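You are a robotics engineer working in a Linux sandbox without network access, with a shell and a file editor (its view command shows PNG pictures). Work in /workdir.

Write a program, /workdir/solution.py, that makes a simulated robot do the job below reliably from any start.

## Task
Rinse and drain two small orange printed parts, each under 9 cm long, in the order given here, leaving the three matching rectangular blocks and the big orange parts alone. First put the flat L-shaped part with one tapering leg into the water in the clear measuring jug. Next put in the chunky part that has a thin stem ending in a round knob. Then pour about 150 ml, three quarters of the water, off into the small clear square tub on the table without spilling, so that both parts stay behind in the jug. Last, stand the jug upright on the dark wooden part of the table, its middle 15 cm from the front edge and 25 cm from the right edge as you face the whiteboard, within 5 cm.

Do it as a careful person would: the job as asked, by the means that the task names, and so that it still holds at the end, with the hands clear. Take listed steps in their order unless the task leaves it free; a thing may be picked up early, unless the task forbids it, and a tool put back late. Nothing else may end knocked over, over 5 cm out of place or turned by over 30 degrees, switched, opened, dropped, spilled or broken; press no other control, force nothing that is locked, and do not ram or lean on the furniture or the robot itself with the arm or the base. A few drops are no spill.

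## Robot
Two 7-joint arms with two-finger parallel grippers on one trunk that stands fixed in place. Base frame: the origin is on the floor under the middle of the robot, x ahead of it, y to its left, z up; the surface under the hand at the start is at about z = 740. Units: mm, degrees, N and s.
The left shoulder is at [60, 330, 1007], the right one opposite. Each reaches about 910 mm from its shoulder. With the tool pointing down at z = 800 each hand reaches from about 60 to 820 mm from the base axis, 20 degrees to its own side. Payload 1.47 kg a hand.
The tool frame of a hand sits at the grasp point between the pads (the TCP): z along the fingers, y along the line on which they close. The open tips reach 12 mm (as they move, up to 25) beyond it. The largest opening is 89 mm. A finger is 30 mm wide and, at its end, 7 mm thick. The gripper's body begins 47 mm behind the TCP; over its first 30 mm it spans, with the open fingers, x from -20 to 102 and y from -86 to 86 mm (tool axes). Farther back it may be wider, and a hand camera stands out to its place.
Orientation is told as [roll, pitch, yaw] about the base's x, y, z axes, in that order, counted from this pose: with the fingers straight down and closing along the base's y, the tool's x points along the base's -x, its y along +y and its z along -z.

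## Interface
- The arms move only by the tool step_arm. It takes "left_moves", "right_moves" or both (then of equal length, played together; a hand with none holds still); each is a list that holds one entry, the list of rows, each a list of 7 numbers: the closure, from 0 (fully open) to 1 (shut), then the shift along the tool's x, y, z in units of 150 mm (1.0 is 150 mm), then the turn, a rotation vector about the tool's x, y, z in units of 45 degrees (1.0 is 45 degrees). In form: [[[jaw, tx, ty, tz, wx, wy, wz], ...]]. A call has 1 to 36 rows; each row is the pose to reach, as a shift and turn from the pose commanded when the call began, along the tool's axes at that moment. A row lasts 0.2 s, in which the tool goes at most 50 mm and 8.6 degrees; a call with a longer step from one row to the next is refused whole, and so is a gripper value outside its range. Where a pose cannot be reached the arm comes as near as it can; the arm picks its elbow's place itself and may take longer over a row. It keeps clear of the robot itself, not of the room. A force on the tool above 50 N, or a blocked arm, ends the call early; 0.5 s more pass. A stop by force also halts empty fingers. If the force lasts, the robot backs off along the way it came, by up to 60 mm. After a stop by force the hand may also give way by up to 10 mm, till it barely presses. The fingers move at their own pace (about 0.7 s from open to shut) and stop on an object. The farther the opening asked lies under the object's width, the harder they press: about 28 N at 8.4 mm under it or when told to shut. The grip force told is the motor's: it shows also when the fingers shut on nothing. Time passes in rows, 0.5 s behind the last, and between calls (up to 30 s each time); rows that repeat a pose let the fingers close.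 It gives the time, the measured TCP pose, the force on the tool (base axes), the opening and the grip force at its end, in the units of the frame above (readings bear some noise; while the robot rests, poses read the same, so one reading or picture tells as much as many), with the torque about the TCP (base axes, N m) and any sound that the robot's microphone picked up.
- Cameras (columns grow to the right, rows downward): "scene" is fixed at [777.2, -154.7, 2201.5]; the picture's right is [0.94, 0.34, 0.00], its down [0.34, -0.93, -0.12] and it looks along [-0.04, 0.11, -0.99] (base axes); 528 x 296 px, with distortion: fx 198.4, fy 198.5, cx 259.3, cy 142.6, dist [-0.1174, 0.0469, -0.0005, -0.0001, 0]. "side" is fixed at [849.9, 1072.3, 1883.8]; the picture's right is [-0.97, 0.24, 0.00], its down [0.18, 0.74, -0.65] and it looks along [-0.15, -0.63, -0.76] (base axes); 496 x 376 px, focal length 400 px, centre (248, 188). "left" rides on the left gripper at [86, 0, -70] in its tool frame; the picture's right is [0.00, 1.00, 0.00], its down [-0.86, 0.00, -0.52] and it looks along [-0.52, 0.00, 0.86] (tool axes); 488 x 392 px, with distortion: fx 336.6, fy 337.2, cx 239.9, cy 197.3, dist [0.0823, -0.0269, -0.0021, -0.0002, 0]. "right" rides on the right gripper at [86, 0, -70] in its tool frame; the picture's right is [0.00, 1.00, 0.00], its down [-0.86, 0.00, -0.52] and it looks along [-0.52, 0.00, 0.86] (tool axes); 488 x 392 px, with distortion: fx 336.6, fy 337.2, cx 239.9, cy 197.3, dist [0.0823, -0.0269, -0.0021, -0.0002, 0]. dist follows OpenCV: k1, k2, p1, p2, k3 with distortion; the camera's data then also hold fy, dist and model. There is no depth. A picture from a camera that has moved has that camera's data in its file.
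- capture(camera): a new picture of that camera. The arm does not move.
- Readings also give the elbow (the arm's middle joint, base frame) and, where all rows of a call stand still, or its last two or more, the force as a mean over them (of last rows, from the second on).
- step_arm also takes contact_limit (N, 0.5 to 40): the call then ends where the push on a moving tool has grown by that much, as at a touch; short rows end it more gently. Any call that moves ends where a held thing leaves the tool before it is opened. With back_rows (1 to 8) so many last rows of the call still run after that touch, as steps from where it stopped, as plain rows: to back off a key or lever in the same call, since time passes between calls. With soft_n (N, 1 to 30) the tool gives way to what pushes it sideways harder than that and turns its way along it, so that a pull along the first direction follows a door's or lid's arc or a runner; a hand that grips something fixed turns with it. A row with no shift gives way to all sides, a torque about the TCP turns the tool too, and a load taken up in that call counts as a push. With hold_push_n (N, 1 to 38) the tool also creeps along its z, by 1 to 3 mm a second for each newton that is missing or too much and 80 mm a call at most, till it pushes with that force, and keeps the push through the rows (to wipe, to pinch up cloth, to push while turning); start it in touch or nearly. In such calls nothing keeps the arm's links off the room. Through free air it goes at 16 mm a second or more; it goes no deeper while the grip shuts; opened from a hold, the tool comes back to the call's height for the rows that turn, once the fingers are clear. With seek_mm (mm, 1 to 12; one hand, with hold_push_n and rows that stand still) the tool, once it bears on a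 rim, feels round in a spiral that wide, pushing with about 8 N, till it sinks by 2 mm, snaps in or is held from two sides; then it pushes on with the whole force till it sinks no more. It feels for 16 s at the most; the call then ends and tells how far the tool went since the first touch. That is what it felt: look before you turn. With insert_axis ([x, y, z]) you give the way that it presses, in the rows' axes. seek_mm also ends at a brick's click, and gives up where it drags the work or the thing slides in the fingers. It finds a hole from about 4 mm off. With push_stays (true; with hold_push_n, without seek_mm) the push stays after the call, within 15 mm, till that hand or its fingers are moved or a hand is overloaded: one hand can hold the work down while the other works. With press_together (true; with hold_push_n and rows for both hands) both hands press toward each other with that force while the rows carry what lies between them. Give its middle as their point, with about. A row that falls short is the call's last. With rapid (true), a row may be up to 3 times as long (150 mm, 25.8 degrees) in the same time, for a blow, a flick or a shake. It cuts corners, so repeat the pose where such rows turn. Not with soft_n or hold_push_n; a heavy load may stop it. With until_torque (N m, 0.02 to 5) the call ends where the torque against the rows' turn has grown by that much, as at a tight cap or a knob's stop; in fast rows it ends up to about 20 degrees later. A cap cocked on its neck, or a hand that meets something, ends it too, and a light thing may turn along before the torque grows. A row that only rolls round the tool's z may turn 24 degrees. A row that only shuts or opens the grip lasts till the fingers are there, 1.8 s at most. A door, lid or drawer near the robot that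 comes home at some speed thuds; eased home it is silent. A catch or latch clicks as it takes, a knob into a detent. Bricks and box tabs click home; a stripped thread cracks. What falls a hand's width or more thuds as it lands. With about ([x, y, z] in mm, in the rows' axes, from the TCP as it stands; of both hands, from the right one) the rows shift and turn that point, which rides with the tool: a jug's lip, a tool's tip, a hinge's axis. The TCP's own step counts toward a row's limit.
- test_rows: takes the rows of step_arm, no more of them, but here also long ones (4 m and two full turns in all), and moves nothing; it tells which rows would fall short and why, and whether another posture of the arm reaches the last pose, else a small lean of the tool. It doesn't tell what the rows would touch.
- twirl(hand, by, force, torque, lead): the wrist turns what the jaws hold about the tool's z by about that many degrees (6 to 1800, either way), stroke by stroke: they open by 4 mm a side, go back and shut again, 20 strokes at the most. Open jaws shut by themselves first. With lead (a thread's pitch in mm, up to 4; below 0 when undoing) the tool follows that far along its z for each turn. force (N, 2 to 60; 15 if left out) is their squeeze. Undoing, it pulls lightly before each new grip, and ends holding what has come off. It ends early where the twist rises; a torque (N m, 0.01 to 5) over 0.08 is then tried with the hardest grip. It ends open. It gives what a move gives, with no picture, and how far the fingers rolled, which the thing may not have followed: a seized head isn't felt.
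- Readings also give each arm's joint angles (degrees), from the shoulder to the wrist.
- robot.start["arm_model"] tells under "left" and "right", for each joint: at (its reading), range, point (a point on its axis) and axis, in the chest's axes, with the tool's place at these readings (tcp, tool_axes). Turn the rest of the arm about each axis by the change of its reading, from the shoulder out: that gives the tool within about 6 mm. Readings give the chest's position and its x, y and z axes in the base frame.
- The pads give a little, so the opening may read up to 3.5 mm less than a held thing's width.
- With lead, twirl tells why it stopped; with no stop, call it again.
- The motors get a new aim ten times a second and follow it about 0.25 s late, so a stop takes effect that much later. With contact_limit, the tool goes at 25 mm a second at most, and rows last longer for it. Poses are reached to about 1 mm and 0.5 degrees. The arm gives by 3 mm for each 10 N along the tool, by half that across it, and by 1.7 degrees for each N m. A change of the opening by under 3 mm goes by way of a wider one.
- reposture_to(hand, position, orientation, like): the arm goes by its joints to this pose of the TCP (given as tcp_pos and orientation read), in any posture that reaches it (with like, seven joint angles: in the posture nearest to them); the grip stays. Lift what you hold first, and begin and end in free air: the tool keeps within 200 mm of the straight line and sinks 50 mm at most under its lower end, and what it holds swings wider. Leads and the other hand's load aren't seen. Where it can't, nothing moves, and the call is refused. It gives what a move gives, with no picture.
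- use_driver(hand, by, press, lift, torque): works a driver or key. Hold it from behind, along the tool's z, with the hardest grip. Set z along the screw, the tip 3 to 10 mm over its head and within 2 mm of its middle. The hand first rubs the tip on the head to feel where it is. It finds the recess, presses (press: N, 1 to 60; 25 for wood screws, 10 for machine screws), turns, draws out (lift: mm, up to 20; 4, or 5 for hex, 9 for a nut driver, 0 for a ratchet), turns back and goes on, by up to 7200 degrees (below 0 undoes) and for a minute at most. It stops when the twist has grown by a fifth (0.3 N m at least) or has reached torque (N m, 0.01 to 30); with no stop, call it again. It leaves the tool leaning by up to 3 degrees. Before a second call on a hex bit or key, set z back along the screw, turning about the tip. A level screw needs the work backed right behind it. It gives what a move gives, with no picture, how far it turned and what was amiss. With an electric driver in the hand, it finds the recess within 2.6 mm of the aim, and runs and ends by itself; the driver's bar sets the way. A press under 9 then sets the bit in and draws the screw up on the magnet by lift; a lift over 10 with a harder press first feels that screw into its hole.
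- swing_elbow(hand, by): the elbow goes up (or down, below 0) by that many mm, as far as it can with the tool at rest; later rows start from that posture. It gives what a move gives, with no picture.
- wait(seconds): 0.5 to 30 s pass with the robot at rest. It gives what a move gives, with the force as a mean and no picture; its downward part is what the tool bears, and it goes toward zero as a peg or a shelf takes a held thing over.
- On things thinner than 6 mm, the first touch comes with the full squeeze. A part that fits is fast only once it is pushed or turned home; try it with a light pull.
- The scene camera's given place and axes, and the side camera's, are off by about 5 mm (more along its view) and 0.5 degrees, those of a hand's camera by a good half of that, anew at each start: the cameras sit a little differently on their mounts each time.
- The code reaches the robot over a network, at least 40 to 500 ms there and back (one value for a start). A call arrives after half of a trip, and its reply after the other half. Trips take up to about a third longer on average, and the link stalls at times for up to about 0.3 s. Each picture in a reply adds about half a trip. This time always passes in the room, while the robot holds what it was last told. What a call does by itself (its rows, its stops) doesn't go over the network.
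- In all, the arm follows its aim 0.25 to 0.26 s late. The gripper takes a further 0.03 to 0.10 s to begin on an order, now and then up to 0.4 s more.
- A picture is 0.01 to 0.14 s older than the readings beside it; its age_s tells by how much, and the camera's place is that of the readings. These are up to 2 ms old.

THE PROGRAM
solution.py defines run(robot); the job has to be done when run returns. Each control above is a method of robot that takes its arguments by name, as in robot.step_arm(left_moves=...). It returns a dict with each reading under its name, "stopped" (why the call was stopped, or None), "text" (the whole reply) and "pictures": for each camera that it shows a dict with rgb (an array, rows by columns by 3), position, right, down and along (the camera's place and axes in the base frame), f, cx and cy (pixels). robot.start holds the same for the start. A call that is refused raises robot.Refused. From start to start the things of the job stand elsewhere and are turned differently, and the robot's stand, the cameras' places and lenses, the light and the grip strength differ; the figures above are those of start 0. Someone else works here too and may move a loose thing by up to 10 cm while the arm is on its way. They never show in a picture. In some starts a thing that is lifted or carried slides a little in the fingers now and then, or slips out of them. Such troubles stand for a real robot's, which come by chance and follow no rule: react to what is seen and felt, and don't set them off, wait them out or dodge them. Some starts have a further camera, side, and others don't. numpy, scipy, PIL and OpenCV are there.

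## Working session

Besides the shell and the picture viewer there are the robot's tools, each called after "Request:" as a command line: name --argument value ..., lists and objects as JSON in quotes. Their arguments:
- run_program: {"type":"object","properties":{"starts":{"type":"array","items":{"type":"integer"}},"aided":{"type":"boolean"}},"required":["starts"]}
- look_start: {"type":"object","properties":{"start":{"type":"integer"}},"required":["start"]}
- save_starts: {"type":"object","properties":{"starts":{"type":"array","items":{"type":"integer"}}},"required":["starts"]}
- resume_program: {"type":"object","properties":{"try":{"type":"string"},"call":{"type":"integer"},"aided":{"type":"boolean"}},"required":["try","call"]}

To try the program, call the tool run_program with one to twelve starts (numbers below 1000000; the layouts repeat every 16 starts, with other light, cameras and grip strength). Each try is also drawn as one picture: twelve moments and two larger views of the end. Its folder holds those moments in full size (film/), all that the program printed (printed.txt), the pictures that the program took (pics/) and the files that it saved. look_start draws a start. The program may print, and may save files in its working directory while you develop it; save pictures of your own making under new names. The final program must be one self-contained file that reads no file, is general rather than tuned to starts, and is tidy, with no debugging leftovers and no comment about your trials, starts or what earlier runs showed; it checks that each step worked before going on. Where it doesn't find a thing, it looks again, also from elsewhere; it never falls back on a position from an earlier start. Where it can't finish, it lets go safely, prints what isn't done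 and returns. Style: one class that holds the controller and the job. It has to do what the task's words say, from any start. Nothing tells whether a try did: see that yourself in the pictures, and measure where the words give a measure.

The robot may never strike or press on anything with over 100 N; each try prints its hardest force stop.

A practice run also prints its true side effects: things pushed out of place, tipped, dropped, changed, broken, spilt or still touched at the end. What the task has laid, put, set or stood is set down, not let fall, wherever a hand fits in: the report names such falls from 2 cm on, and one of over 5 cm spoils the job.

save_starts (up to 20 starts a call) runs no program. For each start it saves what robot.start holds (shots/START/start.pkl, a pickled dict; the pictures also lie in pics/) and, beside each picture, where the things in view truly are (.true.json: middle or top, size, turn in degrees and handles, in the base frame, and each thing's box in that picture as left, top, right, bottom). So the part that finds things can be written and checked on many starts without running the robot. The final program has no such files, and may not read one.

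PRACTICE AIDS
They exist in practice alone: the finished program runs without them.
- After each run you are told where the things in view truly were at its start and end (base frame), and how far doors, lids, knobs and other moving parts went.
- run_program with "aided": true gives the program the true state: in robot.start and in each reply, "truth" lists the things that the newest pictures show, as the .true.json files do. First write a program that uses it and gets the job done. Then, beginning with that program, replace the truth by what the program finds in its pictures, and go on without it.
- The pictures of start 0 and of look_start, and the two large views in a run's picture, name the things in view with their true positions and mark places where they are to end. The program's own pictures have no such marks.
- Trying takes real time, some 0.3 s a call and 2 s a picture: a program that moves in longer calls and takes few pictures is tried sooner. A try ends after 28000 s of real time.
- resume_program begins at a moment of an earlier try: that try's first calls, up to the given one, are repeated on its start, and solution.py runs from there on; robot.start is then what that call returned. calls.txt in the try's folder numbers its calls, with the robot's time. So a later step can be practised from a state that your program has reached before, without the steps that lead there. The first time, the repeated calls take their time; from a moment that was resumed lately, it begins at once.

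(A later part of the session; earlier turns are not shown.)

```bash
cd /workdir && sed -n 1,420p solution.py
```

```text
"""Rinse two printed parts in a measuring jug, pour most of the water off and stand the jug aside.

Lengths are in mm, angles in degrees and forces in N. A pose is a 4 x 4 matrix in the base frame.
"""
import itertools

import cv2
import numpy as np
from scipy.optimize import minimize
from scipy.spatial import ConvexHull
from scipy.spatial.transform import Rotation

# The job.
POUR_ML = 150.0
POUR_TOLERANCE = 20.0
NEWTON_PER_ML = 0.00981
GOAL_FROM_CORNER = (150.0, 250.0, 0.0)
GOAL_TOLERANCE = 22.0

# The room.
TABLE_Z = 740.0
TRAVEL_Z = 1010.0                       # the tool crosses the table at this height or above
TABLE_AREA = ((200, -700), (1000, 800))
WOOD_AREA = ((240, -600), (660, 700))
UP = np.array([0.0, 0.0, 1.0])

# The hands. Places are in the tool frame.
HANDS = ("left", "right")
ZERO_ORIENTATION = np.diag([-1.0, 1.0, -1.0])
CAMERA_PLACE = np.array([86.0, 0.0, -70.0])
CAMERA_AXES = np.array([[0.0, 1.0, 0.0], [-0.855, 0.0, -0.518], [-0.518, 0.0, 0.855]])
FULL_OPENING = 89.0
TOUCH = 4.0                             # a careful move ends at this force
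HAND_BALLS = np.array([[0, 30, 5, 22], [0, -30, 5, 22], [0, 45, -40, 32], [0, -45, -40, 32], [0, 0, -90, 52],
                       [0, 0, -150, 50], [0, 0, -210, 50], [80, 25, -75, 32], [80, -25, -75, 32]], float)

# Views, as the hand, its camera's place and the place on the table that it looks at.
WOOD_VIEWS = (("left", (520, 170, 1340), (420, 150)), ("right", (520, -130, 1340), (420, -110)),
              ("left", (520, 420, 1340), (420, 420)), ("right", (520, -380, 1340), (420, -380)))
BENCH_VIEWS = (("left", (520, 340, 1230), (690, 330)), ("right", (540, -180, 1230), (730, -130)),
               ("left", (620, 130, 1280), (760, 100)), ("left", (560, 560, 1280), (720, 600)),
               ("right", (540, -400, 1280), (720, -400)))
CORNER_VIEWS = (("right", (470, -500, 1280), (350, -500)), ("right", (450, -680, 1280), (330, -700)),
                ("right", (520, -330, 1280), (400, -320)))
# Where an idle hand's camera waits, what it looks at, and the azimuth of its picture's top.
RESTING_VIEWS = {"left": ((430, 560, 1230), (430, 220, TABLE_Z), 20),
                 "right": ((430, -560, 1230), (430, -140, TABLE_Z), -20)}

# The jug, from the middle of its foot, with x toward the spout.
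JUG_HEIGHT = 145.0
JUG_LIP = np.array([72.0, 0.0, JUG_HEIGHT])
JUG_MIDDLE = np.array([-7.0, 0.0, 0.0])  # between the middle of its foot and that of its outline
RELEASE_Z = TABLE_Z + 121               # the knuckles stay just over the rim
HANDLE_WIDTH = 21.5
HANDLE_OPENING = 72.0
# Grips on the handle that brace the fingers' edges against the wall, as cost, lean and place.
HANDLE_GRIPS = ((0.0, 8, (-69, 0, 124)), (0.1, 15, (-72, 0, 125)), (0.1, 3, (-67, 0, 124)), (0.3, 25, (-76, 0, 126)))
MOST_SLIDE = 25.0                       # the jug is gripped anew once its lip has moved this far in the hand
LIFT = 70.0                             # the jug is carried low, but clear of the table even if it slides
CARRY_TILT = 20.0                       # carried a little tipped, it twists the grip less
HOP = 70.0                              # it is raised by this much where it has to cross the tub
DRY_TILT = 50.0                         # no water leaves the jug yet
FIRST_TILT = 68.0                       # about half of the pour is out
LIKELY_TILT = 81.0                      # the arm must be able to tip this far
MOST_TILT = 88.0
ML_PER_DEGREE = 11.0                    # about this much water leaves for each further degree of tilt
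TUB_HEIGHT = 85.0

LIKENESS = 0.8                          # a patch must be this like a part to be taken for it


def unit(vector):
    vector = np.asarray(vector, float)
    return vector / np.linalg.norm(vector)


def turn(axis, degrees):
    """The pose that only turns, about "x", "y" or "z"."""
    pose = np.eye(4)
    pose[:3, :3] = Rotation.from_euler(axis, degrees, degrees=True).as_matrix()
    return pose


def shift(vector):
    """The pose that only shifts."""
    pose = np.eye(4)
    pose[:len(vector), 3] = vector
    return pose


def standing(x, y, yaw):
    """The pose of a thing that stands on the table."""
    return shift([x, y, TABLE_Z]) @ turn("z", yaw)


def apply(pose, points):
    return np.asarray(points, float) @ pose[:3, :3].T + pose[:3, 3]


def heading(vector):
    return float(np.degrees(np.arctan2(vector[1], vector[0])))


def wrap(degrees):
    return (degrees + 180.0) % 360.0 - 180.0


def apart(a, b):
    """The distance between two poses as seen from above."""
    return float(np.linalg.norm(a[:2, 3] - b[:2, 3]))


def gap(a, b):
    """The distance and the angle between two poses."""
    cosine = (np.trace(a[:3, :3].T @ b[:3, :3]) - 1) / 2
    return float(np.linalg.norm(a[:3, 3] - b[:3, 3])), float(np.degrees(np.arccos(np.clip(cosine, -1, 1))))


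def blend(a, b, share):
    """The pose that share of the straight way from a to b."""
    twist = Rotation.from_matrix(a[:3, :3].T @ b[:3, :3]).as_rotvec()
    pose = shift(a[:3, 3] + share * (b[:3, 3] - a[:3, 3]))
    pose[:3, :3] = a[:3, :3] @ Rotation.from_rotvec(share * twist).as_matrix()
    return pose


def around(pose, reach):
    """The corners of a square of the table round a pose."""
    return pose[:2, 3] - reach, pose[:2, 3] + reach


def tool_pose(place, azimuth, lean=0.0):
    """Fingers down, then leaned toward the azimuth, with the hand camera on that side."""
    return shift(place) @ turn("z", azimuth) @ turn("y", -lean) @ turn("x", 180)


def viewing_pose(eye, target, azimuth):
    """The tool pose whose camera looks from eye at target, the picture's top toward the azimuth."""
    along = unit(np.subtract(target, eye))
    right = unit(np.cross(along, turn("z", azimuth)[:3, 0]))
    axes = np.column_stack([right, np.cross(along, right), along])
    pose = np.eye(4)
    pose[:3, :3] = Rotation.from_matrix(axes @ CAMERA_AXES).as_matrix()
    pose[:3, 3] = eye - pose[:3, :3] @ CAMERA_PLACE
    return pose


def tilt_of(pose):
    return float(np.degrees(np.arccos(min(1.0, pose[2, 2]))))


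def middle_of(jug):
    return apply(jug, JUG_MIDDLE)[:2]


def beneath(jug):
    """The pose in which the jug would stand under one in which it is carried."""
    return standing(*jug[:2, 3], heading(jug[:3, 1]) - 90)


def lifted(jug):
    """The pose in which the jug is carried, over one in which it stands."""
    return shift(LIFT * UP) @ jug @ turn("y", CARRY_TILT)


def slide(a, b):
    """How far the jug's lip moves in the hand between two grips."""
    return float(np.linalg.norm(apply(np.linalg.inv(a), JUG_LIP) - apply(np.linalg.inv(b), JUG_LIP)))


def pouring_pose(tub, azimuth, tilt):
    """The jug tipped toward the azimuth, its lip over the tub and as low as its wall allows."""
    short = np.interp(tilt, [CARRY_TILT, 45], [42, 8])
    height = np.interp(tilt, [CARRY_TILT, 45, 55, 62, 75], [97, 62, 42, 33, 28])
    over = shift(tub[:3, 3] + UP * (TUB_HEIGHT + height)) @ turn("z", azimuth)
    return over @ shift([-short, 0, 0]) @ turn("y", tilt) @ shift(-JUG_LIP)


def carrying_path(start, end, swing, steps=8):
    """Jug poses from start to end, turning by swing about the vertical."""
    unturned = shift(end[:3, 3]) @ turn("z", -swing) @ shift(-end[:3, 3]) @ end
    path = []
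    for share in np.linspace(0, 1, steps + 1):
        pose = blend(start, unturned, share)
        pose[:3, :3] = turn("z", share * swing)[:3, :3] @ pose[:3, :3]
        path.append(pose)
    return path


def project(picture, points):
    """Pixels of points in the base frame."""
    axes = np.array([picture["right"], picture["down"], picture["along"]])
    local = (np.asarray(points, float) - picture["position"]) @ axes.T
    depth = np.maximum(local[..., 2], 1e-3)
    x, y = np.clip(local[..., 0] / depth, -1.5, 1.5), np.clip(local[..., 1] / depth, -1.2, 1.2)
    k1, k2, p1, p2, k3 = picture.get("dist", np.zeros(5))
    r = x * x + y * y
    radial = 1 + r * (k1 + r * (k2 + r * k3))
    u = x * radial + 2 * p1 * x * y + p2 * (r + 2 * x * x)
    v = y * radial + p1 * (r + 2 * y * y) + 2 * p2 * x * y
    return np.stack([u * picture["f"] + picture["cx"], v * picture.get("fy", picture["f"]) + picture["cy"]], -1)


def on_level(picture, pixel, height):
    """The point at a height that a pixel shows."""
    lens = np.array([[picture["f"], 0, picture["cx"]], [0, picture.get("fy", picture["f"]), picture["cy"]], [0, 0, 1]])
    x, y = cv2.undistortPoints(np.array([[pixel]], float), lens, np.array(picture.get("dist", np.zeros(5))))[0, 0]
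    ray = x * np.array(picture["right"]) + y * np.array(picture["down"]) + picture["along"]
    return picture["position"] + ray * (height - picture["position"][2]) / ray[2]


def rounded(x, y, half_x, half_y, radius, steps=4):
    """The outline of a rectangle with round corners."""
    angles = np.radians(np.arange(4)[:, None] * 90 + np.linspace(0, 90, steps))
    signs = np.array([[1, 1], [-1, 1], [-1, -1], [1, -1]])[:, None]
    arcs = radius * np.stack([np.cos(angles), np.sin(angles)], -1)
    return ([x, y] + signs * [half_x - radius, half_y - radius] + arcs).reshape(-1, 2)


def disc(x, y, radius, steps=10):
    return rounded(x, y, radius, radius, radius, steps)


def solid(*levels):
    """The corners of a convex body from pairs of a height and an outline."""
    return np.concatenate([np.column_stack([outline, np.full(len(outline), z)]) for z, outline in levels])


def printed_part(name, *prisms):
    """A part made of prisms, each an outline and a height, about its centre of mass."""
    bodies, skin, masses, centres = [], [], [], []
    for outline, height in prisms:
        outline = np.array(outline, float)
        moments = cv2.moments(outline.astype(np.float32))
        masses.append(moments["m00"] * height)
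        centres.append([moments["m10"] / moments["m00"], moments["m01"] / moments["m00"], height / 2])
        bodies.append(solid((0, outline), (height, outline)))
        ring = np.concatenate([np.linspace(a, b, int(np.linalg.norm(b - a) / 2) + 1, endpoint=False)
                               for a, b in zip(outline, np.roll(outline, -1, 0))])
        skin.append(solid(*((z, ring) for z in np.linspace(0, height, int(height / 4) + 2))))
    centre = np.average(centres, 0, masses)
    bodies = [body - centre for body in bodies]
    return {"name": name, "bodies": bodies, "skin": np.concatenate(skin) - centre,
            "rests": resting_poses(np.concatenate(bodies))}


def resting_poses(corners):
    """The poses in which a body lies firmly on the plane z = 0, the one on its base first."""
    poses = []
    for *down, offset in sorted(ConvexHull(corners).equations.tolist(), key=lambda face: face[2]):
        pose = shift(-offset * UP)
        pose[:3, :3] = Rotation.align_vectors([-UP], [down])[0].as_matrix()
        placed = apply(pose, corners)
        foot = cv2.convexHull(placed[placed[:, 2] < 0.3, :2].astype(np.float32))
        if cv2.pointPolygonTest(foot, (0, 0), True) > 1.5 and all(pose[2, :3] @ known[2, :3] < 0.98 for known in poses):
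            poses.append(pose)
    return poses


def rest_of(part, pose):
    """The resting pose of a part that has the same side down as a pose."""
    return max(part["rests"], key=lambda rest: rest[2, :3] @ pose[2, :3])


def pinches(points):
    """Firm pinches of a part that lies on z = 0 round the origin, as cost, tool pose, width and opening."""
    found = []
    for azimuth, lean in itertools.product(range(0, 360, 3), (0, 20, 40, 55)):
        level = points @ turn("z", azimuth)[:3, :3]
        for offset in range(-32, 33, 4):
            tips = turn("z", azimuth) @ tool_pose([offset, 0, 3.5 + 15 * np.sin(np.radians(lean))], 0, lean)
            x, _, z = ((points - tips[:3, 3]) @ tips[:3, :3]).T
            between, beside = level[(z < -1.5) & (np.abs(x) < 13)], level[(z < -1.5) & (np.abs(x) < 20), 1]
            if len(between) < 40 or np.ptp(beside) > 72:
                continue
            low, high = between[:, 1].min(), between[:, 1].max()
            first, second = between[between[:, 1] < low + 1.3, ::2], between[between[:, 1] > high - 1.3, ::2]
            facing = np.minimum(first.max(0), second.max(0)) - np.maximum(first.min(0), second.min(0))
            if facing.min() < 2:
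                continue
            cost = (0.6 * (1 - np.minimum(facing / 11, 1).prod()) + abs(offset) / 70 + (lean / 92) ** 2
                    + ((high - low) / 82) ** 4 + 0.08 * max(0, np.ptp(beside) - (high - low) - 2))
            finger_reach = np.sqrt(55 ** 2 - ((high - low) / 2 - 9) ** 2) - 30
            opening = min(FULL_OPENING, np.ptp(beside) + 22)
            found.append((cost, tips @ shift([0, -(low + high) / 2, -finger_reach]), high - low, opening))
    distinct = []
    for pinch in sorted(found, key=lambda pinch: pinch[0]):
        if pinch[0] < 1.4 and all(d > 14 or angle > 16 for d, angle in (gap(pinch[1], kept[1]) for kept in distinct)):
            distinct.append(pinch)
    return distinct


# A vessel is fitted once for each range of its fit yaws, so that a spout is not taken for a handle.
JUG = {"name": "the jug",
       "bodies": [solid((0, disc(0, 0, 50)), (JUG_HEIGHT, disc(0, 0, 60))),
                  solid((75, [(55, 0)]), (JUG_HEIGHT, [(45, 39), (45, -39), (69, 10), (69, -10), JUG_LIP[:2]])),
                  solid((124, rounded(-75, 0, 23, 10.8, 1)), (136, rounded(-71, 0, 19, 10.8, 1))),
                  solid((30, rounded(-93, 0, 5, 10.6, 3)), (124, rounded(-93, 0, 5, 10.8, 3)))],
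       "search yaws": (0,), "fit yaws": (range(0, 180, 5), range(180, 360, 5))}
TUB = {"name": "the tub",
       "bodies": [solid((0, rounded(0, 0, 28.5, 28.5, 10)), (TUB_HEIGHT, rounded(0, 0, 38, 38, 15)))],
       "search yaws": (0, 30, 60), "fit yaws": (range(0, 90, 10),)}
PARTS = (printed_part("the flat L-shaped part",
                      ([(-33, 16), (-33, 23), (-22.5, 29), (31.5, 3), (33.5, -10), (5.5, -12.5), (-27.7, 9.7)], 15),
                      ([(33.5, -10), (11.8, -34), (2.7, -30), (1.8, -27), (5.5, -11), (30, -8)], 15)),
         printed_part("the chunky part with the knob",
                      (rounded(0, -24, 22.8, 8.7, 4), 25.5),
                      (rounded(12, 2, 9.2, 30, 8.7), 11),
                      (disc(12, 22, 7.5, 4), 18)))


def sample(image, pixels, outside=0.0):
    """The image's values at an array of pixels."""
    places = pixels.reshape(-1, pixels.shape[-2], 2).astype(np.float32)
    return cv2.remap(image, places, None, cv2.INTER_LINEAR, borderValue=outside).reshape(pixels.shape[:-1])


def flatten(picture, image, pose, half, step):
    """A square of the image laid on the xy plane of a pose, with rows along x and columns along y."""
    span = np.arange(-half, half + step / 2, step)
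    x, y = np.meshgrid(span, span, indexing="ij")
    return sample(image, project(picture, apply(pose, np.stack([x, y, 0 * x], -1))))


def log_colours(picture, blur):
    return np.log(cv2.GaussianBlur(picture["rgb"].astype(np.float32), (0, 0), blur) + 6)


def climb(score, sizes):
    """The values near zero at which a score is highest, and that score."""
    simplex = np.vstack([np.zeros(len(sizes)), np.diag(sizes)])
    found = minimize(lambda values: -score(values), simplex[0], method="Nelder-Mead",
                     options=dict(initial_simplex=simplex, xatol=0.15, fatol=1e-3, maxfev=100 * len(sizes)))
    return found.x, -found.fun


def nudge(pose, values):
    """The pose shifted in x and y and turned about the vertical."""
    return shift(pose[:3, 3] + [values[0], values[1], 0]) @ turn("z", values[2]) @ shift(-pose[:3, 3]) @ pose


def find_corner(picture):
    """The contrast and the pose of the table's front right corner: the floor is redder than the dark wood."""
    colours = log_colours(picture, 1.0)
    redness = colours[..., 0] - colours[..., 2]
    centre = on_level(picture, (picture["cx"], picture["cy"]), TABLE_Z)

    def mean(flat, x0, x1, y0, y1):
        box = cv2.blur(flat, ((y1 - y0) // 2, (x1 - x0) // 2), anchor=(0, 0), borderType=cv2.BORDER_CONSTANT)
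        return np.roll(box, (-x0 // 2, -y0 // 2), (0, 1))

    found = []
    for yaw in np.arange(-12, 12.1, 1.0):
        frame = standing(*centre[:2], yaw)
        flat = flatten(picture, redness, frame, 330, 2.0)
        seen = mean(flatten(picture, np.ones_like(redness), frame, 330, 2.0), -24, 160, -20, 34) > 0.99
        side = np.clip(mean(flat, 0, 6, -6, 0) - mean(flat, 0, 6, 0, 6), -0.4, 0.4)
        front = np.clip(mean(flat, -10, 0, 0, 4) - mean(flat, 0, 10, 0, 4), -0.4, 0.4)
        side, front, beyond = mean(side, 0, 220, 0, 2), mean(front, 0, 2, 4, 34), mean(side, -26, -8, 0, 2)
        contrast = seen * (np.minimum(side, 1.5 * front - np.abs(beyond)) + side)
        cell = np.unravel_index(np.argmax(contrast), contrast.shape)
        found.append((contrast[cell], frame @ shift(2.0 * np.array(cell) - 331)))
    return max(found, key=lambda match: match[0])


def silhouette(picture, bodies, pose, spacing):
    """Points on the outline of joined convex bodies, and the outline's outward normals in the picture."""
    placed = [apply(pose, body) for body in bodies]
    pixels = [project(picture, body).astype(np.float32) for body in placed]
    hulls = [cv2.convexHull(flat, returnPoints=False)[:, 0] for flat in pixels]
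    points, normals = [], []
    for n, (body, flat, hull) in enumerate(zip(placed, pixels, hulls)):
        loop = np.r_[hull, hull[0]]
        sides = np.diff(flat[loop], axis=0)
        lengths = np.linalg.norm(sides, axis=1) + 1e-6
        ends, count = np.r_[0, np.cumsum(lengths)], int(lengths.sum() / spacing) + 1
        at = np.interp((np.arange(count) + 0.5) / count * ends[-1], ends, np.arange(len(loop)))
        side, share = at.astype(int), at[:, None] % 1
        on_hull = body[loop[side]] * (1 - share) + body[loop[side + 1]] * share
        outward = sides[side][:, ::-1] * [1, -1] / lengths[side, None]
        probes = project(picture, on_hull) + 1.5 * outward
        free = np.ones(len(at), bool)
        for other in set(range(len(bodies))) - {n}:
            corners = pixels[other][hulls[other]]
            edges, to_probe = np.roll(corners, -1, 0) - corners, probes[:, None] - corners
            free &= (edges[:, 0] * to_probe[..., 1] - edges[:, 1] * to_probe[..., 0]).min(1) < 0
        points.append(on_hull[free])
        normals.append(outward[free])
    return np.concatenate(points), np.concatenate(normals)


def softened(picture, figure, place, blur):
    """The figure blurred by about so many mm at a place, and that blur in pixels."""
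    pixels = float(np.clip(blur * picture["f"] / np.linalg.norm(place - picture["position"]), 0.8, 6))
    return cv2.GaussianBlur(figure, (0, 0), pixels), pixels


def edge_support(picture, figure, blur, points, normals):
    """The share of an outline at which the figure is brighter inside than outside."""
    pixels = project(picture, points)
    step = sample(figure, pixels - 1.4 * blur * normals, np.nan) - sample(figure, pixels + 1.4 * blur * normals, np.nan)
    return np.maximum(np.nan_to_num(step / (np.abs(step) + 0.15)), -0.2).mean(-1)


def fit_outline(picture, figure, bodies, pose, blurs=(3.0, 1.2), sizes=(1.3, 1.3, 2, 2)):
    """Fits the outline of bodies to the figure. Gives the support and the pose.

    The sizes are the first steps in x, y and yaw. A fourth allows for a camera that is nearer or farther than told.
    """
    def support(values):
        seen = shift(12 * np.tanh(values[3:].sum() / 12) * toward_camera) @ nudge(pose, values)
        return edge_support(picture, soft, pixels, *silhouette(picture, bodies, seen, 2.5 * pixels))

    middle = apply(pose, bodies[0].mean(0))
    toward_camera, values = unit(picture["position"] - middle), np.zeros(len(sizes))
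    for blur in blurs:
        soft, pixels = softened(picture, figure, middle, blur)
        change, best = climb(lambda change: support(values + change), blur * np.array(sizes))
        values = values + change
    return best, nudge(pose, values)
```

```bash
cd /workdir && sed -n 420,860p solution.py
```

```text
    return best, nudge(pose, values)


def search_outline(picture, figure, bodies, poses, places):
    """Tries each pose round each place of the table. Gives pairs of support and pose, the best first."""
    offsets = np.array([(x, y, 0) for x in range(-22, 23, 4) for y in range(-22, 23, 4)], float)
    found = []
    for place in places:
        soft, pixels = softened(picture, figure, apply(standing(*place, 0), bodies[0].mean(0)), 3.0)
        for pose in standing(*place, 0) @ np.array(poses):
            points, normals = silhouette(picture, bodies, pose, 3 * pixels)
            support = edge_support(picture, soft, pixels, points + offsets[:, None], normals)
            found.append((support.max(), shift(offsets[support.argmax()]) @ pose))
    return ranked(found)


def ranked(matches):
    return sorted(matches, key=lambda match: -match[0])


def cheapest(choices):
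    return min(choices, key=lambda choice: choice[0])


def places_in(picture, low, high):
    """A grid of table places between two corners, as far as the picture shows them."""
    places = np.array(list(itertools.product(*(np.arange(a + 24, b + 24, 48) for a, b in zip(low, high)))))
    pixels = project(picture, np.column_stack([places, np.full(len(places), TABLE_Z)]))
    return places[np.all((pixels > -10) & (pixels < np.add(picture["rgb"].shape[1::-1], 10)), 1)]


def paleness(picture):
    """A figure in which clear things stand out from the dark wood."""
    return log_colours(picture, 0.5)[..., 2].copy()


def orange(picture, purity=0.5):
    """A figure that is one on orange plastic, which pales where it is brightly lit, and zero elsewhere."""
    red, green, blue = cv2.GaussianBlur(picture["rgb"].astype(np.float32), (0, 0), 0.6).transpose(2, 0, 1)
    warm = (red - blue > np.minimum(purity * red + 12, 80)) & (red - green > np.minimum(0.3 * red, 42))
    return (warm & (green > 0.24 * red)).astype(np.float32)


def covered_by(picture, bodies, pose, margin=0):
    """Which pixels show convex bodies, or lie within a margin in mm round them."""
    figure = np.zeros(picture["rgb"].shape[:2], np.uint8)
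    for body in bodies:
        cv2.fillConvexPoly(figure, cv2.convexHull(project(picture, apply(pose, body)).round().astype(np.int32)), 1)
    size = 2 * round(margin * picture["f"] / np.linalg.norm(pose[:3, 3] - picture["position"])) + 1
    return cv2.dilate(figure, np.ones((size, size), np.uint8)) > 0


def find_vessel(picture, vessel, low, high, expected=()):
    """The best match of an upright vessel between two corners of the table or at expected poses.

    Gives the support and the pose.
    """
    figure, bodies = paleness(picture), vessel["bodies"]
    poses = [turn("z", yaw) for yaw in vessel["search yaws"]]
    fits = [(0.0, None)] + [fit_outline(picture, figure, bodies, pose) for pose in expected]
    for _, pose in search_outline(picture, figure, bodies[:1], poses, places_in(picture, low, high))[:2]:
        place = fit_outline(picture, figure, bodies[:1], pose, (2.5,))[1][:2, 3]
        for yaws in vessel["fit yaws"]:
            turned = search_outline(picture, figure, bodies, [turn("z", yaw) for yaw in yaws], [place])
            fits.append(fit_outline(picture, figure, bodies, turned[0][1]))
    return ranked(fits)[0]


def find_part(picture, part, rests, low, high):
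    """Matches of a part between two corners of the table, as pairs of likeness and pose, the best first.

    The likeness is one where both the outline and the area agree fully with an orange patch.
    """
    mask, bodies = orange(picture), part["bodies"]
    places = [place for place in places_in(picture, low, high)
              if flatten(picture, mask, standing(*place, 0) @ shift(10 * UP), 24, 4).mean() > 0.08]
    poses = [turn("z", yaw) @ rest for rest in rests for yaw in range(0, 360, 12)]
    fits, tried = [], []
    for _, pose in search_outline(picture, 0.3 * mask, bodies, poses, places)[:60]:
        if len(tried) < 4 + len(rests) and all(d > 12 or angle > 30 for d, angle in (gap(pose, p) for p in tried)):
            tried.append(pose)
            support, pose = fit_outline(picture, 0.3 * mask, bodies, pose, (2.0, 1.0), sizes=(1.3, 1.3, 3))
            model, patch = covered_by(picture, bodies, pose), covered_by(picture, bodies, pose, 6) & (mask > 0)
            fits.append((0.8 * support + 0.5 * np.sum(model & patch) / max(1, np.sum(model | patch)), pose))
    return ranked(fits)


def find_grip(picture, tool, grip, known=()):
    """Matches the held jug, which may have slid and pivoted from a grip. Gives the support and the present grip.

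    A known grip stands unless another matches clearly better, for the jug hardly shows before pale things.
    """
    def changed(values):
        return grip @ turn("y", -values[3]) @ shift(-values[:3])

    def support(held, blur):
        points, normals = silhouette(picture, JUG["bodies"], tool @ np.linalg.inv(held), 2 * blur)
        shown = project(picture, points)[:, 1] < 0.8 * len(picture["rgb"])
        return edge_support(picture, figures[blur], blur, points[shown], normals[shown]) if shown.any() else 0.0

    figures = {blur: cv2.GaussianBlur(paleness(picture), (0, 0), blur) for blur in (5.0, 2.0)}
    guesses = np.array(list(itertools.product((-8, 0, 8), (0,), (0, 10, 20), range(-12, 46, 3))), float)
    fits = [(support(held, 2.0) + 0.1, held) for held in known]
    for _, values in ranked((support(changed(guess), 5.0), guess) for guess in guesses)[:3]:
        for blur in figures:
            sizes = blur * np.array([0.8, 0.5, 0.8, 0.5])
            change, best = climb(lambda change: support(changed(values + change), blur), sizes)
            values = values + change
        fits.append((best, changed(values)))
    return ranked(fits)[0]


def clutter_round(picture, part, pose):
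    """A figure that is one on the dark and the orange things round a part."""
    grey = cv2.GaussianBlur(picture["rgb"].mean(2).astype(np.float32), (0, 0), 0.8)
    ground = np.percentile(flatten(picture, grey, standing(*pose[:2, 3], 0), 60, 3), 60)
    return np.float32(np.maximum(orange(picture), grey < 0.35 * ground) * ~covered_by(picture, part["bodies"], pose, 3))


def orange_in(picture, vessel, radius):
    """The area in square mm that orange things cover on the water in a vessel."""
    flat = flatten(picture, orange(picture, 0.3), vessel @ shift(35 * UP), radius, 2.0)
    x, y = np.meshgrid(*[np.linspace(-radius, radius, len(flat))] * 2)
    return 4.0 * float(flat[np.hypot(x, y) < radius].sum())


class JugRinser:
    """The controller of both arms and the job that it does."""

    def __init__(self, robot):
        self.robot = robot
        self.readings = robot.start
        self.models = robot.start["arm_model"]
        self.chest = np.array(robot.start["chest position"], float)
        self.closure = {hand: 0.0 for hand in HANDS}
        self.working = "left"
        self.table_views = itertools.cycle(BENCH_VIEWS + WOOD_VIEWS)
        self.known_pinches = {}
        self.jug = self.tub = None
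        self.grip = None                # the pose of the tool on the held jug
        self.first_grip = None          # that pose as it was taken, and as the hand's camera showed it then
        self.jug_has_fallen = False
        self.jug_in_the_way = True
        self.alarms = {"jug": 0, "tub": 0, "grip": 0}
        self.watchers = {}
        self.drained_weight = None
        self.to_pour = POUR_ML

    # ------------------------------------------------------------------ readings

    def pose(self, hand):
        pose = shift(self.readings[hand + "_tcp_pos"])
        angles = self.readings[hand + "_orientation"]
        pose[:3, :3] = Rotation.from_euler("xyz", angles, degrees=True).as_matrix() @ ZERO_ORIENTATION
        return pose

    def joints(self, hand):
        return np.array(self.readings[hand + "_joint angles"], float)

    def opening(self, hand):
        return self.readings[hand + "_gripper_width"]

    def weigh(self, hand, seconds):
        """The mean downward force on the tool."""
        self.readings = self.robot.wait(seconds=seconds)
        return -self.readings[hand + "_mean force"][2]

    def holds_something(self, hand):
        return self.closure[hand] == 1 and self.opening(hand) > 5

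    def from_shoulder(self, hand, pose):
        """The level way from the arm's shoulder to the wrist, for a tool pose."""
        return (apply(pose, [0, 0, -170]) - self.chest - self.models[hand]["point"][0])[:2]

    @staticmethod
    def other(hand):
        return HANDS[hand == "left"]

    # ------------------------------------------------------------------ kinematics

    def forward(self, hand, joints):
        """Tool places, tool axes, joint places and joint axes for rows of joint angles."""
        model, count = self.models[hand], len(joints)
        rotation, offset = np.tile(np.eye(3), (count, 1, 1)), np.tile(self.chest, (count, 1))
        places, axes = np.empty((count, 7, 3)), np.empty((count, 7, 3))
        for j in range(7):
            axis, point = unit(model["axis"][j]), np.array(model["point"][j])
            places[:, j], axes[:, j] = rotation @ point + offset, rotation @ axis
            cross = np.cross(np.eye(3), axis)
            angle = np.radians(joints[:, j] - model["at"][j])[:, None, None]
            rotation = rotation @ (np.eye(3) + np.sin(angle) * cross + (1 - np.cos(angle)) * (cross @ cross))
            offset = places[:, j] - rotation @ point
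        return rotation @ model["tcp"] + offset, rotation @ np.transpose(model["tool_axes"]), places, axes

    def solve(self, hand, poses, joints, rounds, centring=0.0):
        """Brings each row of joint angles to its pose. Gives the angles and their strain."""
        low, high = np.transpose(self.models[hand]["range"])
        for left in range(rounds, -1, -1):
            tcp, tool, places, axes = self.forward(hand, joints)
            twist = Rotation.from_matrix(poses[..., :3, :3] @ tool.transpose(0, 2, 1)).as_rotvec()
            error = np.hstack([(poses[..., :3, 3] - tcp) / 250, twist])
            if left == 0:
                break
            jacobian = np.concatenate([np.cross(axes, tcp[:, None] - places) / 250, axes], 2)
            inverse = jacobian @ np.linalg.inv(jacobian.transpose(0, 2, 1) @ jacobian + 2e-3 * np.eye(6))
            pull = -centring * (left > 5) * ((2 * joints - low - high) / (high - low)) ** 3
            step = pull + np.einsum("nij,nj->ni", inverse, error - np.einsum("nij,ni->nj", jacobian, pull))
            step /= np.maximum(1, np.abs(step).max(1, keepdims=True) / 0.35)
            joints = np.clip(joints + np.degrees(step), low, high)
        missed = np.linalg.norm(error, axis=1) > 0.012
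        return joints, self.strain(hand, joints, places) + 10.0 * missed

    def strain(self, hand, joints, places):
        """How near postures are to a limit or a collision: 0 is at ease, 1 is too near."""
        low, high = np.transpose(self.models[hand]["range"])
        elbow, wrist, flange = places[:, 3], places[:, 5], places[:, 6]
        links = np.stack([elbow, (elbow + wrist) / 2, wrist, flange], 1)
        others = self.forward(self.other(hand), self.joints(self.other(hand))[None])[2][0]
        terms = [(35 - np.minimum(joints - low, high - joints).min(1)) / 27,
                 (62 - joints[:, 3]) / 27, (joints[:, 3] - 138) / 24,
                 (35 - joints[:, 5]) / 75, (np.abs(joints[:, 2]) - 25) / 70,
                 (1100 - elbow[:, 2]) / 150, (TABLE_Z + 150 - wrist[:, 2]) / 55,
                 (200 - np.linalg.norm(links[..., :2], axis=2).min(1)) / 70,
                 (200 - np.linalg.norm(links[:, :, None] - others[:2], axis=3).min((1, 2))) / 50,
                 (95 - self.clearance(links).min(1)) / 30]
        return np.linalg.norm(np.maximum(terms, 0), ord=4, axis=0)

    def clearance(self, points):
        """How far points are from the vessels that stand on the table."""
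        columns = [] if self.tub is None else [(self.tub, 48, TUB_HEIGHT)]
        if self.jug is not None and self.jug_in_the_way:
            columns += [(self.jug, 66, JUG_HEIGHT), (self.jug @ shift([-80, 0, 0]), 22, JUG_HEIGHT)]
        distances = [np.full(points.shape[:-1], 500.0)]
        for foot, radius, height in columns:
            aside = np.linalg.norm(points[..., :2] - foot[:2, 3], axis=-1) - radius
            distances.append(np.hypot(np.maximum(aside, 0), np.maximum(points[..., 2] - TABLE_Z - height, 0)))
        return np.min(distances, 0)

    def postures(self, hand, poses):
        """Several postures for each pose, from spread guesses. Gives angles and strains by pose."""
        sense = np.sign(self.models[hand]["axis"][0][2])
        seeds = np.array([[0, 15, 0, 100, roll, 60, spin] for roll, spin in
                          ((0, 0), (0, 120), (0, -120), (60, -110), (-60, 110), (60, 60), (-60, -60))], float)
        joints = np.tile(np.vstack([seeds, self.joints(hand)]), (len(poses), 1, 1))
        for rows, pose in zip(joints, poses):
            rows[:-1, 0] = sense * heading(self.from_shoulder(hand, pose))
        joints, strain = self.solve(hand, np.repeat(poses, len(seeds) + 1, 0), joints.reshape(-1, 7), 30, centring=0.2)
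        return joints.reshape(len(poses), -1, 7), strain.reshape(len(poses), -1)

    def track(self, hand, joints, paths):
        """Follows one path of poses from each posture. Gives the last angles and the worst strain."""
        worst = np.zeros(len(joints))
        for poses in np.swapaxes(paths, 0, 1):
            joints, strain = self.solve(hand, poses, joints, 5)
            worst = np.maximum(worst, strain)
        return joints, worst

    def easiest(self, options, hands=HANDS):
        """Picks from options that each begin with a cost and a path of tool poses.

        Gives the hand, its posture at the beginning of the path and the option, or None if all are too hard.
        """
        choices = []
        for hand in hands if options else ():
            paths = np.array([option[1] for option in options])
            joints = self.postures(hand, paths[:, 0])[0]
            each = joints.shape[1]
            joints = joints.reshape(-1, 7)
            strain = self.track(hand, joints, np.repeat(paths, each, 0))[1]
            costs = (np.repeat([option[0] for option in options], each) + strain + 10 * (strain > 1.1)
                     + np.abs(joints - self.joints(hand)).max(1) / 800 + 0.2 * (hand != self.working))
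            if costs.min() < 10:
                choices.append((costs.min(), hand, joints[costs.argmin()], options[costs.argmin() // each]))
        return cheapest(choices)[1:] if choices else None

    # ------------------------------------------------------------------ moving

    def rows(self, hand, poses):
        """The rows of step_arm that lead through poses."""
        back = np.linalg.inv(self.pose(hand))
        steps = [back @ pose for pose in poses]
        return [[self.closure[hand], *(step[:3, 3] / 150).tolist(),
                 *(Rotation.from_matrix(step[:3, :3]).as_rotvec(degrees=True) / 45).tolist()] for step in steps]

    def step(self, hand, poses, **options):
        """One call of step_arm. Gives why it was stopped or refused, or None."""
        try:
            self.readings = self.robot.step_arm(**{hand + "_moves": [self.rows(hand, poses)]}, **options)
        except self.robot.Refused as refusal:
            return f"refused: {refusal}"
        return self.readings["stopped"]

    def move(self, hand, path, speed=220.0, spin=38.0, **options):
        """Goes through the poses of path, easing in and out. Gives why it was stopped, or None."""
        path = [self.pose(hand), *path]
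        gaps = np.array([gap(a, b) for a, b in zip(path, path[1:])])
        times = np.r_[0, np.cumsum((gaps / [speed, spin]).max(1) + 1e-6)]
        calls = int(max(times[-1] / 6.4, gaps[:, 1].sum() / 170)) + 1
        count = int(np.ceil(times[-1] / calls / 0.2)) + 3
        pace = np.minimum(4, np.minimum(np.arange(1, count + 1), np.arange(count, 0, -1)))
        for call in range(calls):
            moments = (call + np.cumsum(pace) / pace.sum()) * times[-1] / calls
            places = np.minimum(np.interp(moments, times, np.arange(len(path))), len(path) - 1 - 1e-9)
            poses = [blend(path[int(at)], path[int(at) + 1], at % 1) for at in places]
            stopped = self.step(hand, poses, **options)
            distance, angle = gap(self.pose(hand), poses[-1])
            if stopped or distance > 12 or angle > 4:
                return stopped or "the arm fell short"
        return None

    def feel(self, hand, path, speed=25.0, **options):
        """Moves slowly and stops at a touch. Gives why it was stopped, or None."""
        return self.move(hand, path, speed, contact_limit=TOUCH, **options)

    def set_opening(self, hand, width):
        self.closure[hand] = float(np.clip(1 - width / FULL_OPENING, 0, 1))
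        self.step(hand, [self.pose(hand)])
        return self.opening(hand)

    def raised(self, hand, pose):
        """The pose lifted to travel height and drawn in as far as the arm's reach needs it."""
        if pose[2, 3] >= TRAVEL_Z:
            return pose
        outward = self.from_shoulder(hand, pose)
        return shift([*(unit(outward) * min(0, 610 - np.linalg.norm(outward))), TRAVEL_Z - pose[2, 3]]) @ pose

    def travel(self, hand, pose, joints=None):
        """Crosses the table to a pose, at travel height and into an easy posture. Tells whether it got there."""
        if self.pose(hand)[2, 3] < TRAVEL_Z - 15 and self.move(hand, [self.raised(hand, self.pose(hand))]):
            return False
        if joints is None:
            options, strains = (a[0] for a in self.postures(hand, [pose]))
            joints = options[np.argmin(strains + np.abs(options - self.joints(hand)).max(1) / 800)]
        high = self.raised(hand, pose)
        like, strain = self.solve(hand, high, joints[None], 10)
        if strain[0] > 5:
            return False
        line = [blend(self.pose(hand), high, share) for share in np.linspace(0, 1, 9)[1:]]
        end, strain = self.track(hand, self.joints(hand)[None], np.array([line]))
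        if strain[0] > 0.9 or np.abs(end - like).max() > 20:
            if not self.reposture(hand, high, like[0]) and strain[0] > 5:
                return False
        if max(gap(self.pose(hand), high)) > 2 and self.move(hand, [high]):
            return False
        return pose is high or self.feel(hand, [pose]) is None

    def reposture(self, hand, pose, joints):
        """Goes to a pose by the joints. Tells whether the robot took the call."""
        angles = Rotation.from_matrix(pose[:3, :3] @ ZERO_ORIENTATION).as_euler("xyz", degrees=True)
        try:
            self.readings = self.robot.reposture_to(hand=hand, position=pose[:3, 3].tolist(),
                                                    orientation=angles.tolist(), like=joints.tolist())
        except self.robot.Refused:
            return False
        return True

    def park(self, hand):
        """Takes a hand out of the way, to where it watches the dark wood."""
        resting = viewing_pose(*RESTING_VIEWS[hand])
        if max(gap(self.pose(hand), resting)) > 10:
            self.travel(hand, resting)

    def go(self, hand, pose, joints=None):
        """Parks the other hand and travels. Tells whether it got there."""
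        self.park(self.other(hand))
        self.working = hand
        return self.travel(hand, pose, joints)

    # ------------------------------------------------------------------ looking

    def look(self, camera):
        return self.robot.capture(camera=camera)["pictures"][camera]

    def views(self, views):
        """A picture from each of the views that can be reached."""
        for hand, eye, target in views:
            if self.go(hand, viewing_pose(eye, (*target, TABLE_Z), 0)):
                yield self.look(hand)

    def look_down(self, pose):
        """A picture from above of the table round a pose."""
        target = np.array([*pose[:2, 3], TABLE_Z + 60])
        options = []
        for azimuth, ahead in itertools.product(range(-90, 91, 30), (40, -40, -140, -260)):
            eye = target + apply(turn("z", azimuth), [ahead, 0, 340])
            options.append((abs(ahead - 40) / 400, [viewing_pose(eye, target, azimuth)]))
        choice = self.easiest(options)
        if choice:
            hand, joints, (_, path) = choice
            self.go(hand, path[0], joints)
        return self.look(self.working)

    def locate(self, vessel, near):
        """Measures a vessel from above, searching the wood if it is not near a pose. Gives its pose and the picture."""
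        spotted = (find_vessel(picture, vessel, *WOOD_AREA) for picture in self.views(WOOD_VIEWS))
        for support, pose in itertools.chain([] if near is None else [(1.0, near)], spotted):
            for _ in range(3):
                if support < 0.42:
                    break
                aim, picture = pose, self.look_down(pose)
                support, pose = find_vessel(picture, vessel, *around(aim, 150))
                if support > 0.42 and apart(pose, aim) < 45:
                    return pose, picture
        raise RuntimeError(f"{vessel['name']} is not to be seen standing on the table")

    def measure_jug(self):
        """Measures the jug anew. Gives the orange area in it."""
        last, (self.jug, picture) = self.jug, self.locate(JUG, self.jug)
        if last is not None and apart(last, self.jug) > 12:
            self.alarms["jug"] = 0
        return orange_in(picture, self.jug, 56)

    def watch_tub(self, hand):
        """Notes the cameras that stand still and see the tub while a hand pours, and by how much each is off."""
        self.park(self.other(hand))
        self.watchers = {}
        for camera in sorted(set(self.robot.start["pictures"]) - {hand}):
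            support, pose = find_vessel(self.look(camera), TUB, *around(self.tub, 50))
            if support > 0.42 and apart(pose, self.tub) < 30:
                self.watchers[camera] = pose[:3, 3] - self.tub[:3, 3]

    def sight_tub(self):
        """The matches of the tub in the cameras that watch it."""
        for camera, error in self.watchers.items():
            support, pose = find_vessel(self.look(camera), TUB, *around(self.tub, 130), [shift(error) @ self.tub])
            if support > 0.55:
                yield support, shift(-error) @ pose

    def heed(self, name, in_place):
        """Tells whether to go on after a check. A check that has twice raised a false alarm is overruled."""
        self.alarms[name] += not in_place
        return in_place or self.alarms[name] > 2

    def jug_is_still_there(self, hand):
        sightings = (find_vessel(self.look(camera), JUG, *around(self.jug, 130), [self.jug])
                     for camera in (hand, self.other(hand)))
        return self.heed("jug", any(support > 0.18 and apart(pose, self.jug) < 14 for support, pose in sightings))

    def tub_is_still_there(self):
        return self.heed("tub", any(apart(pose, self.tub) < 10 for _, pose in self.sight_tub()))
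```

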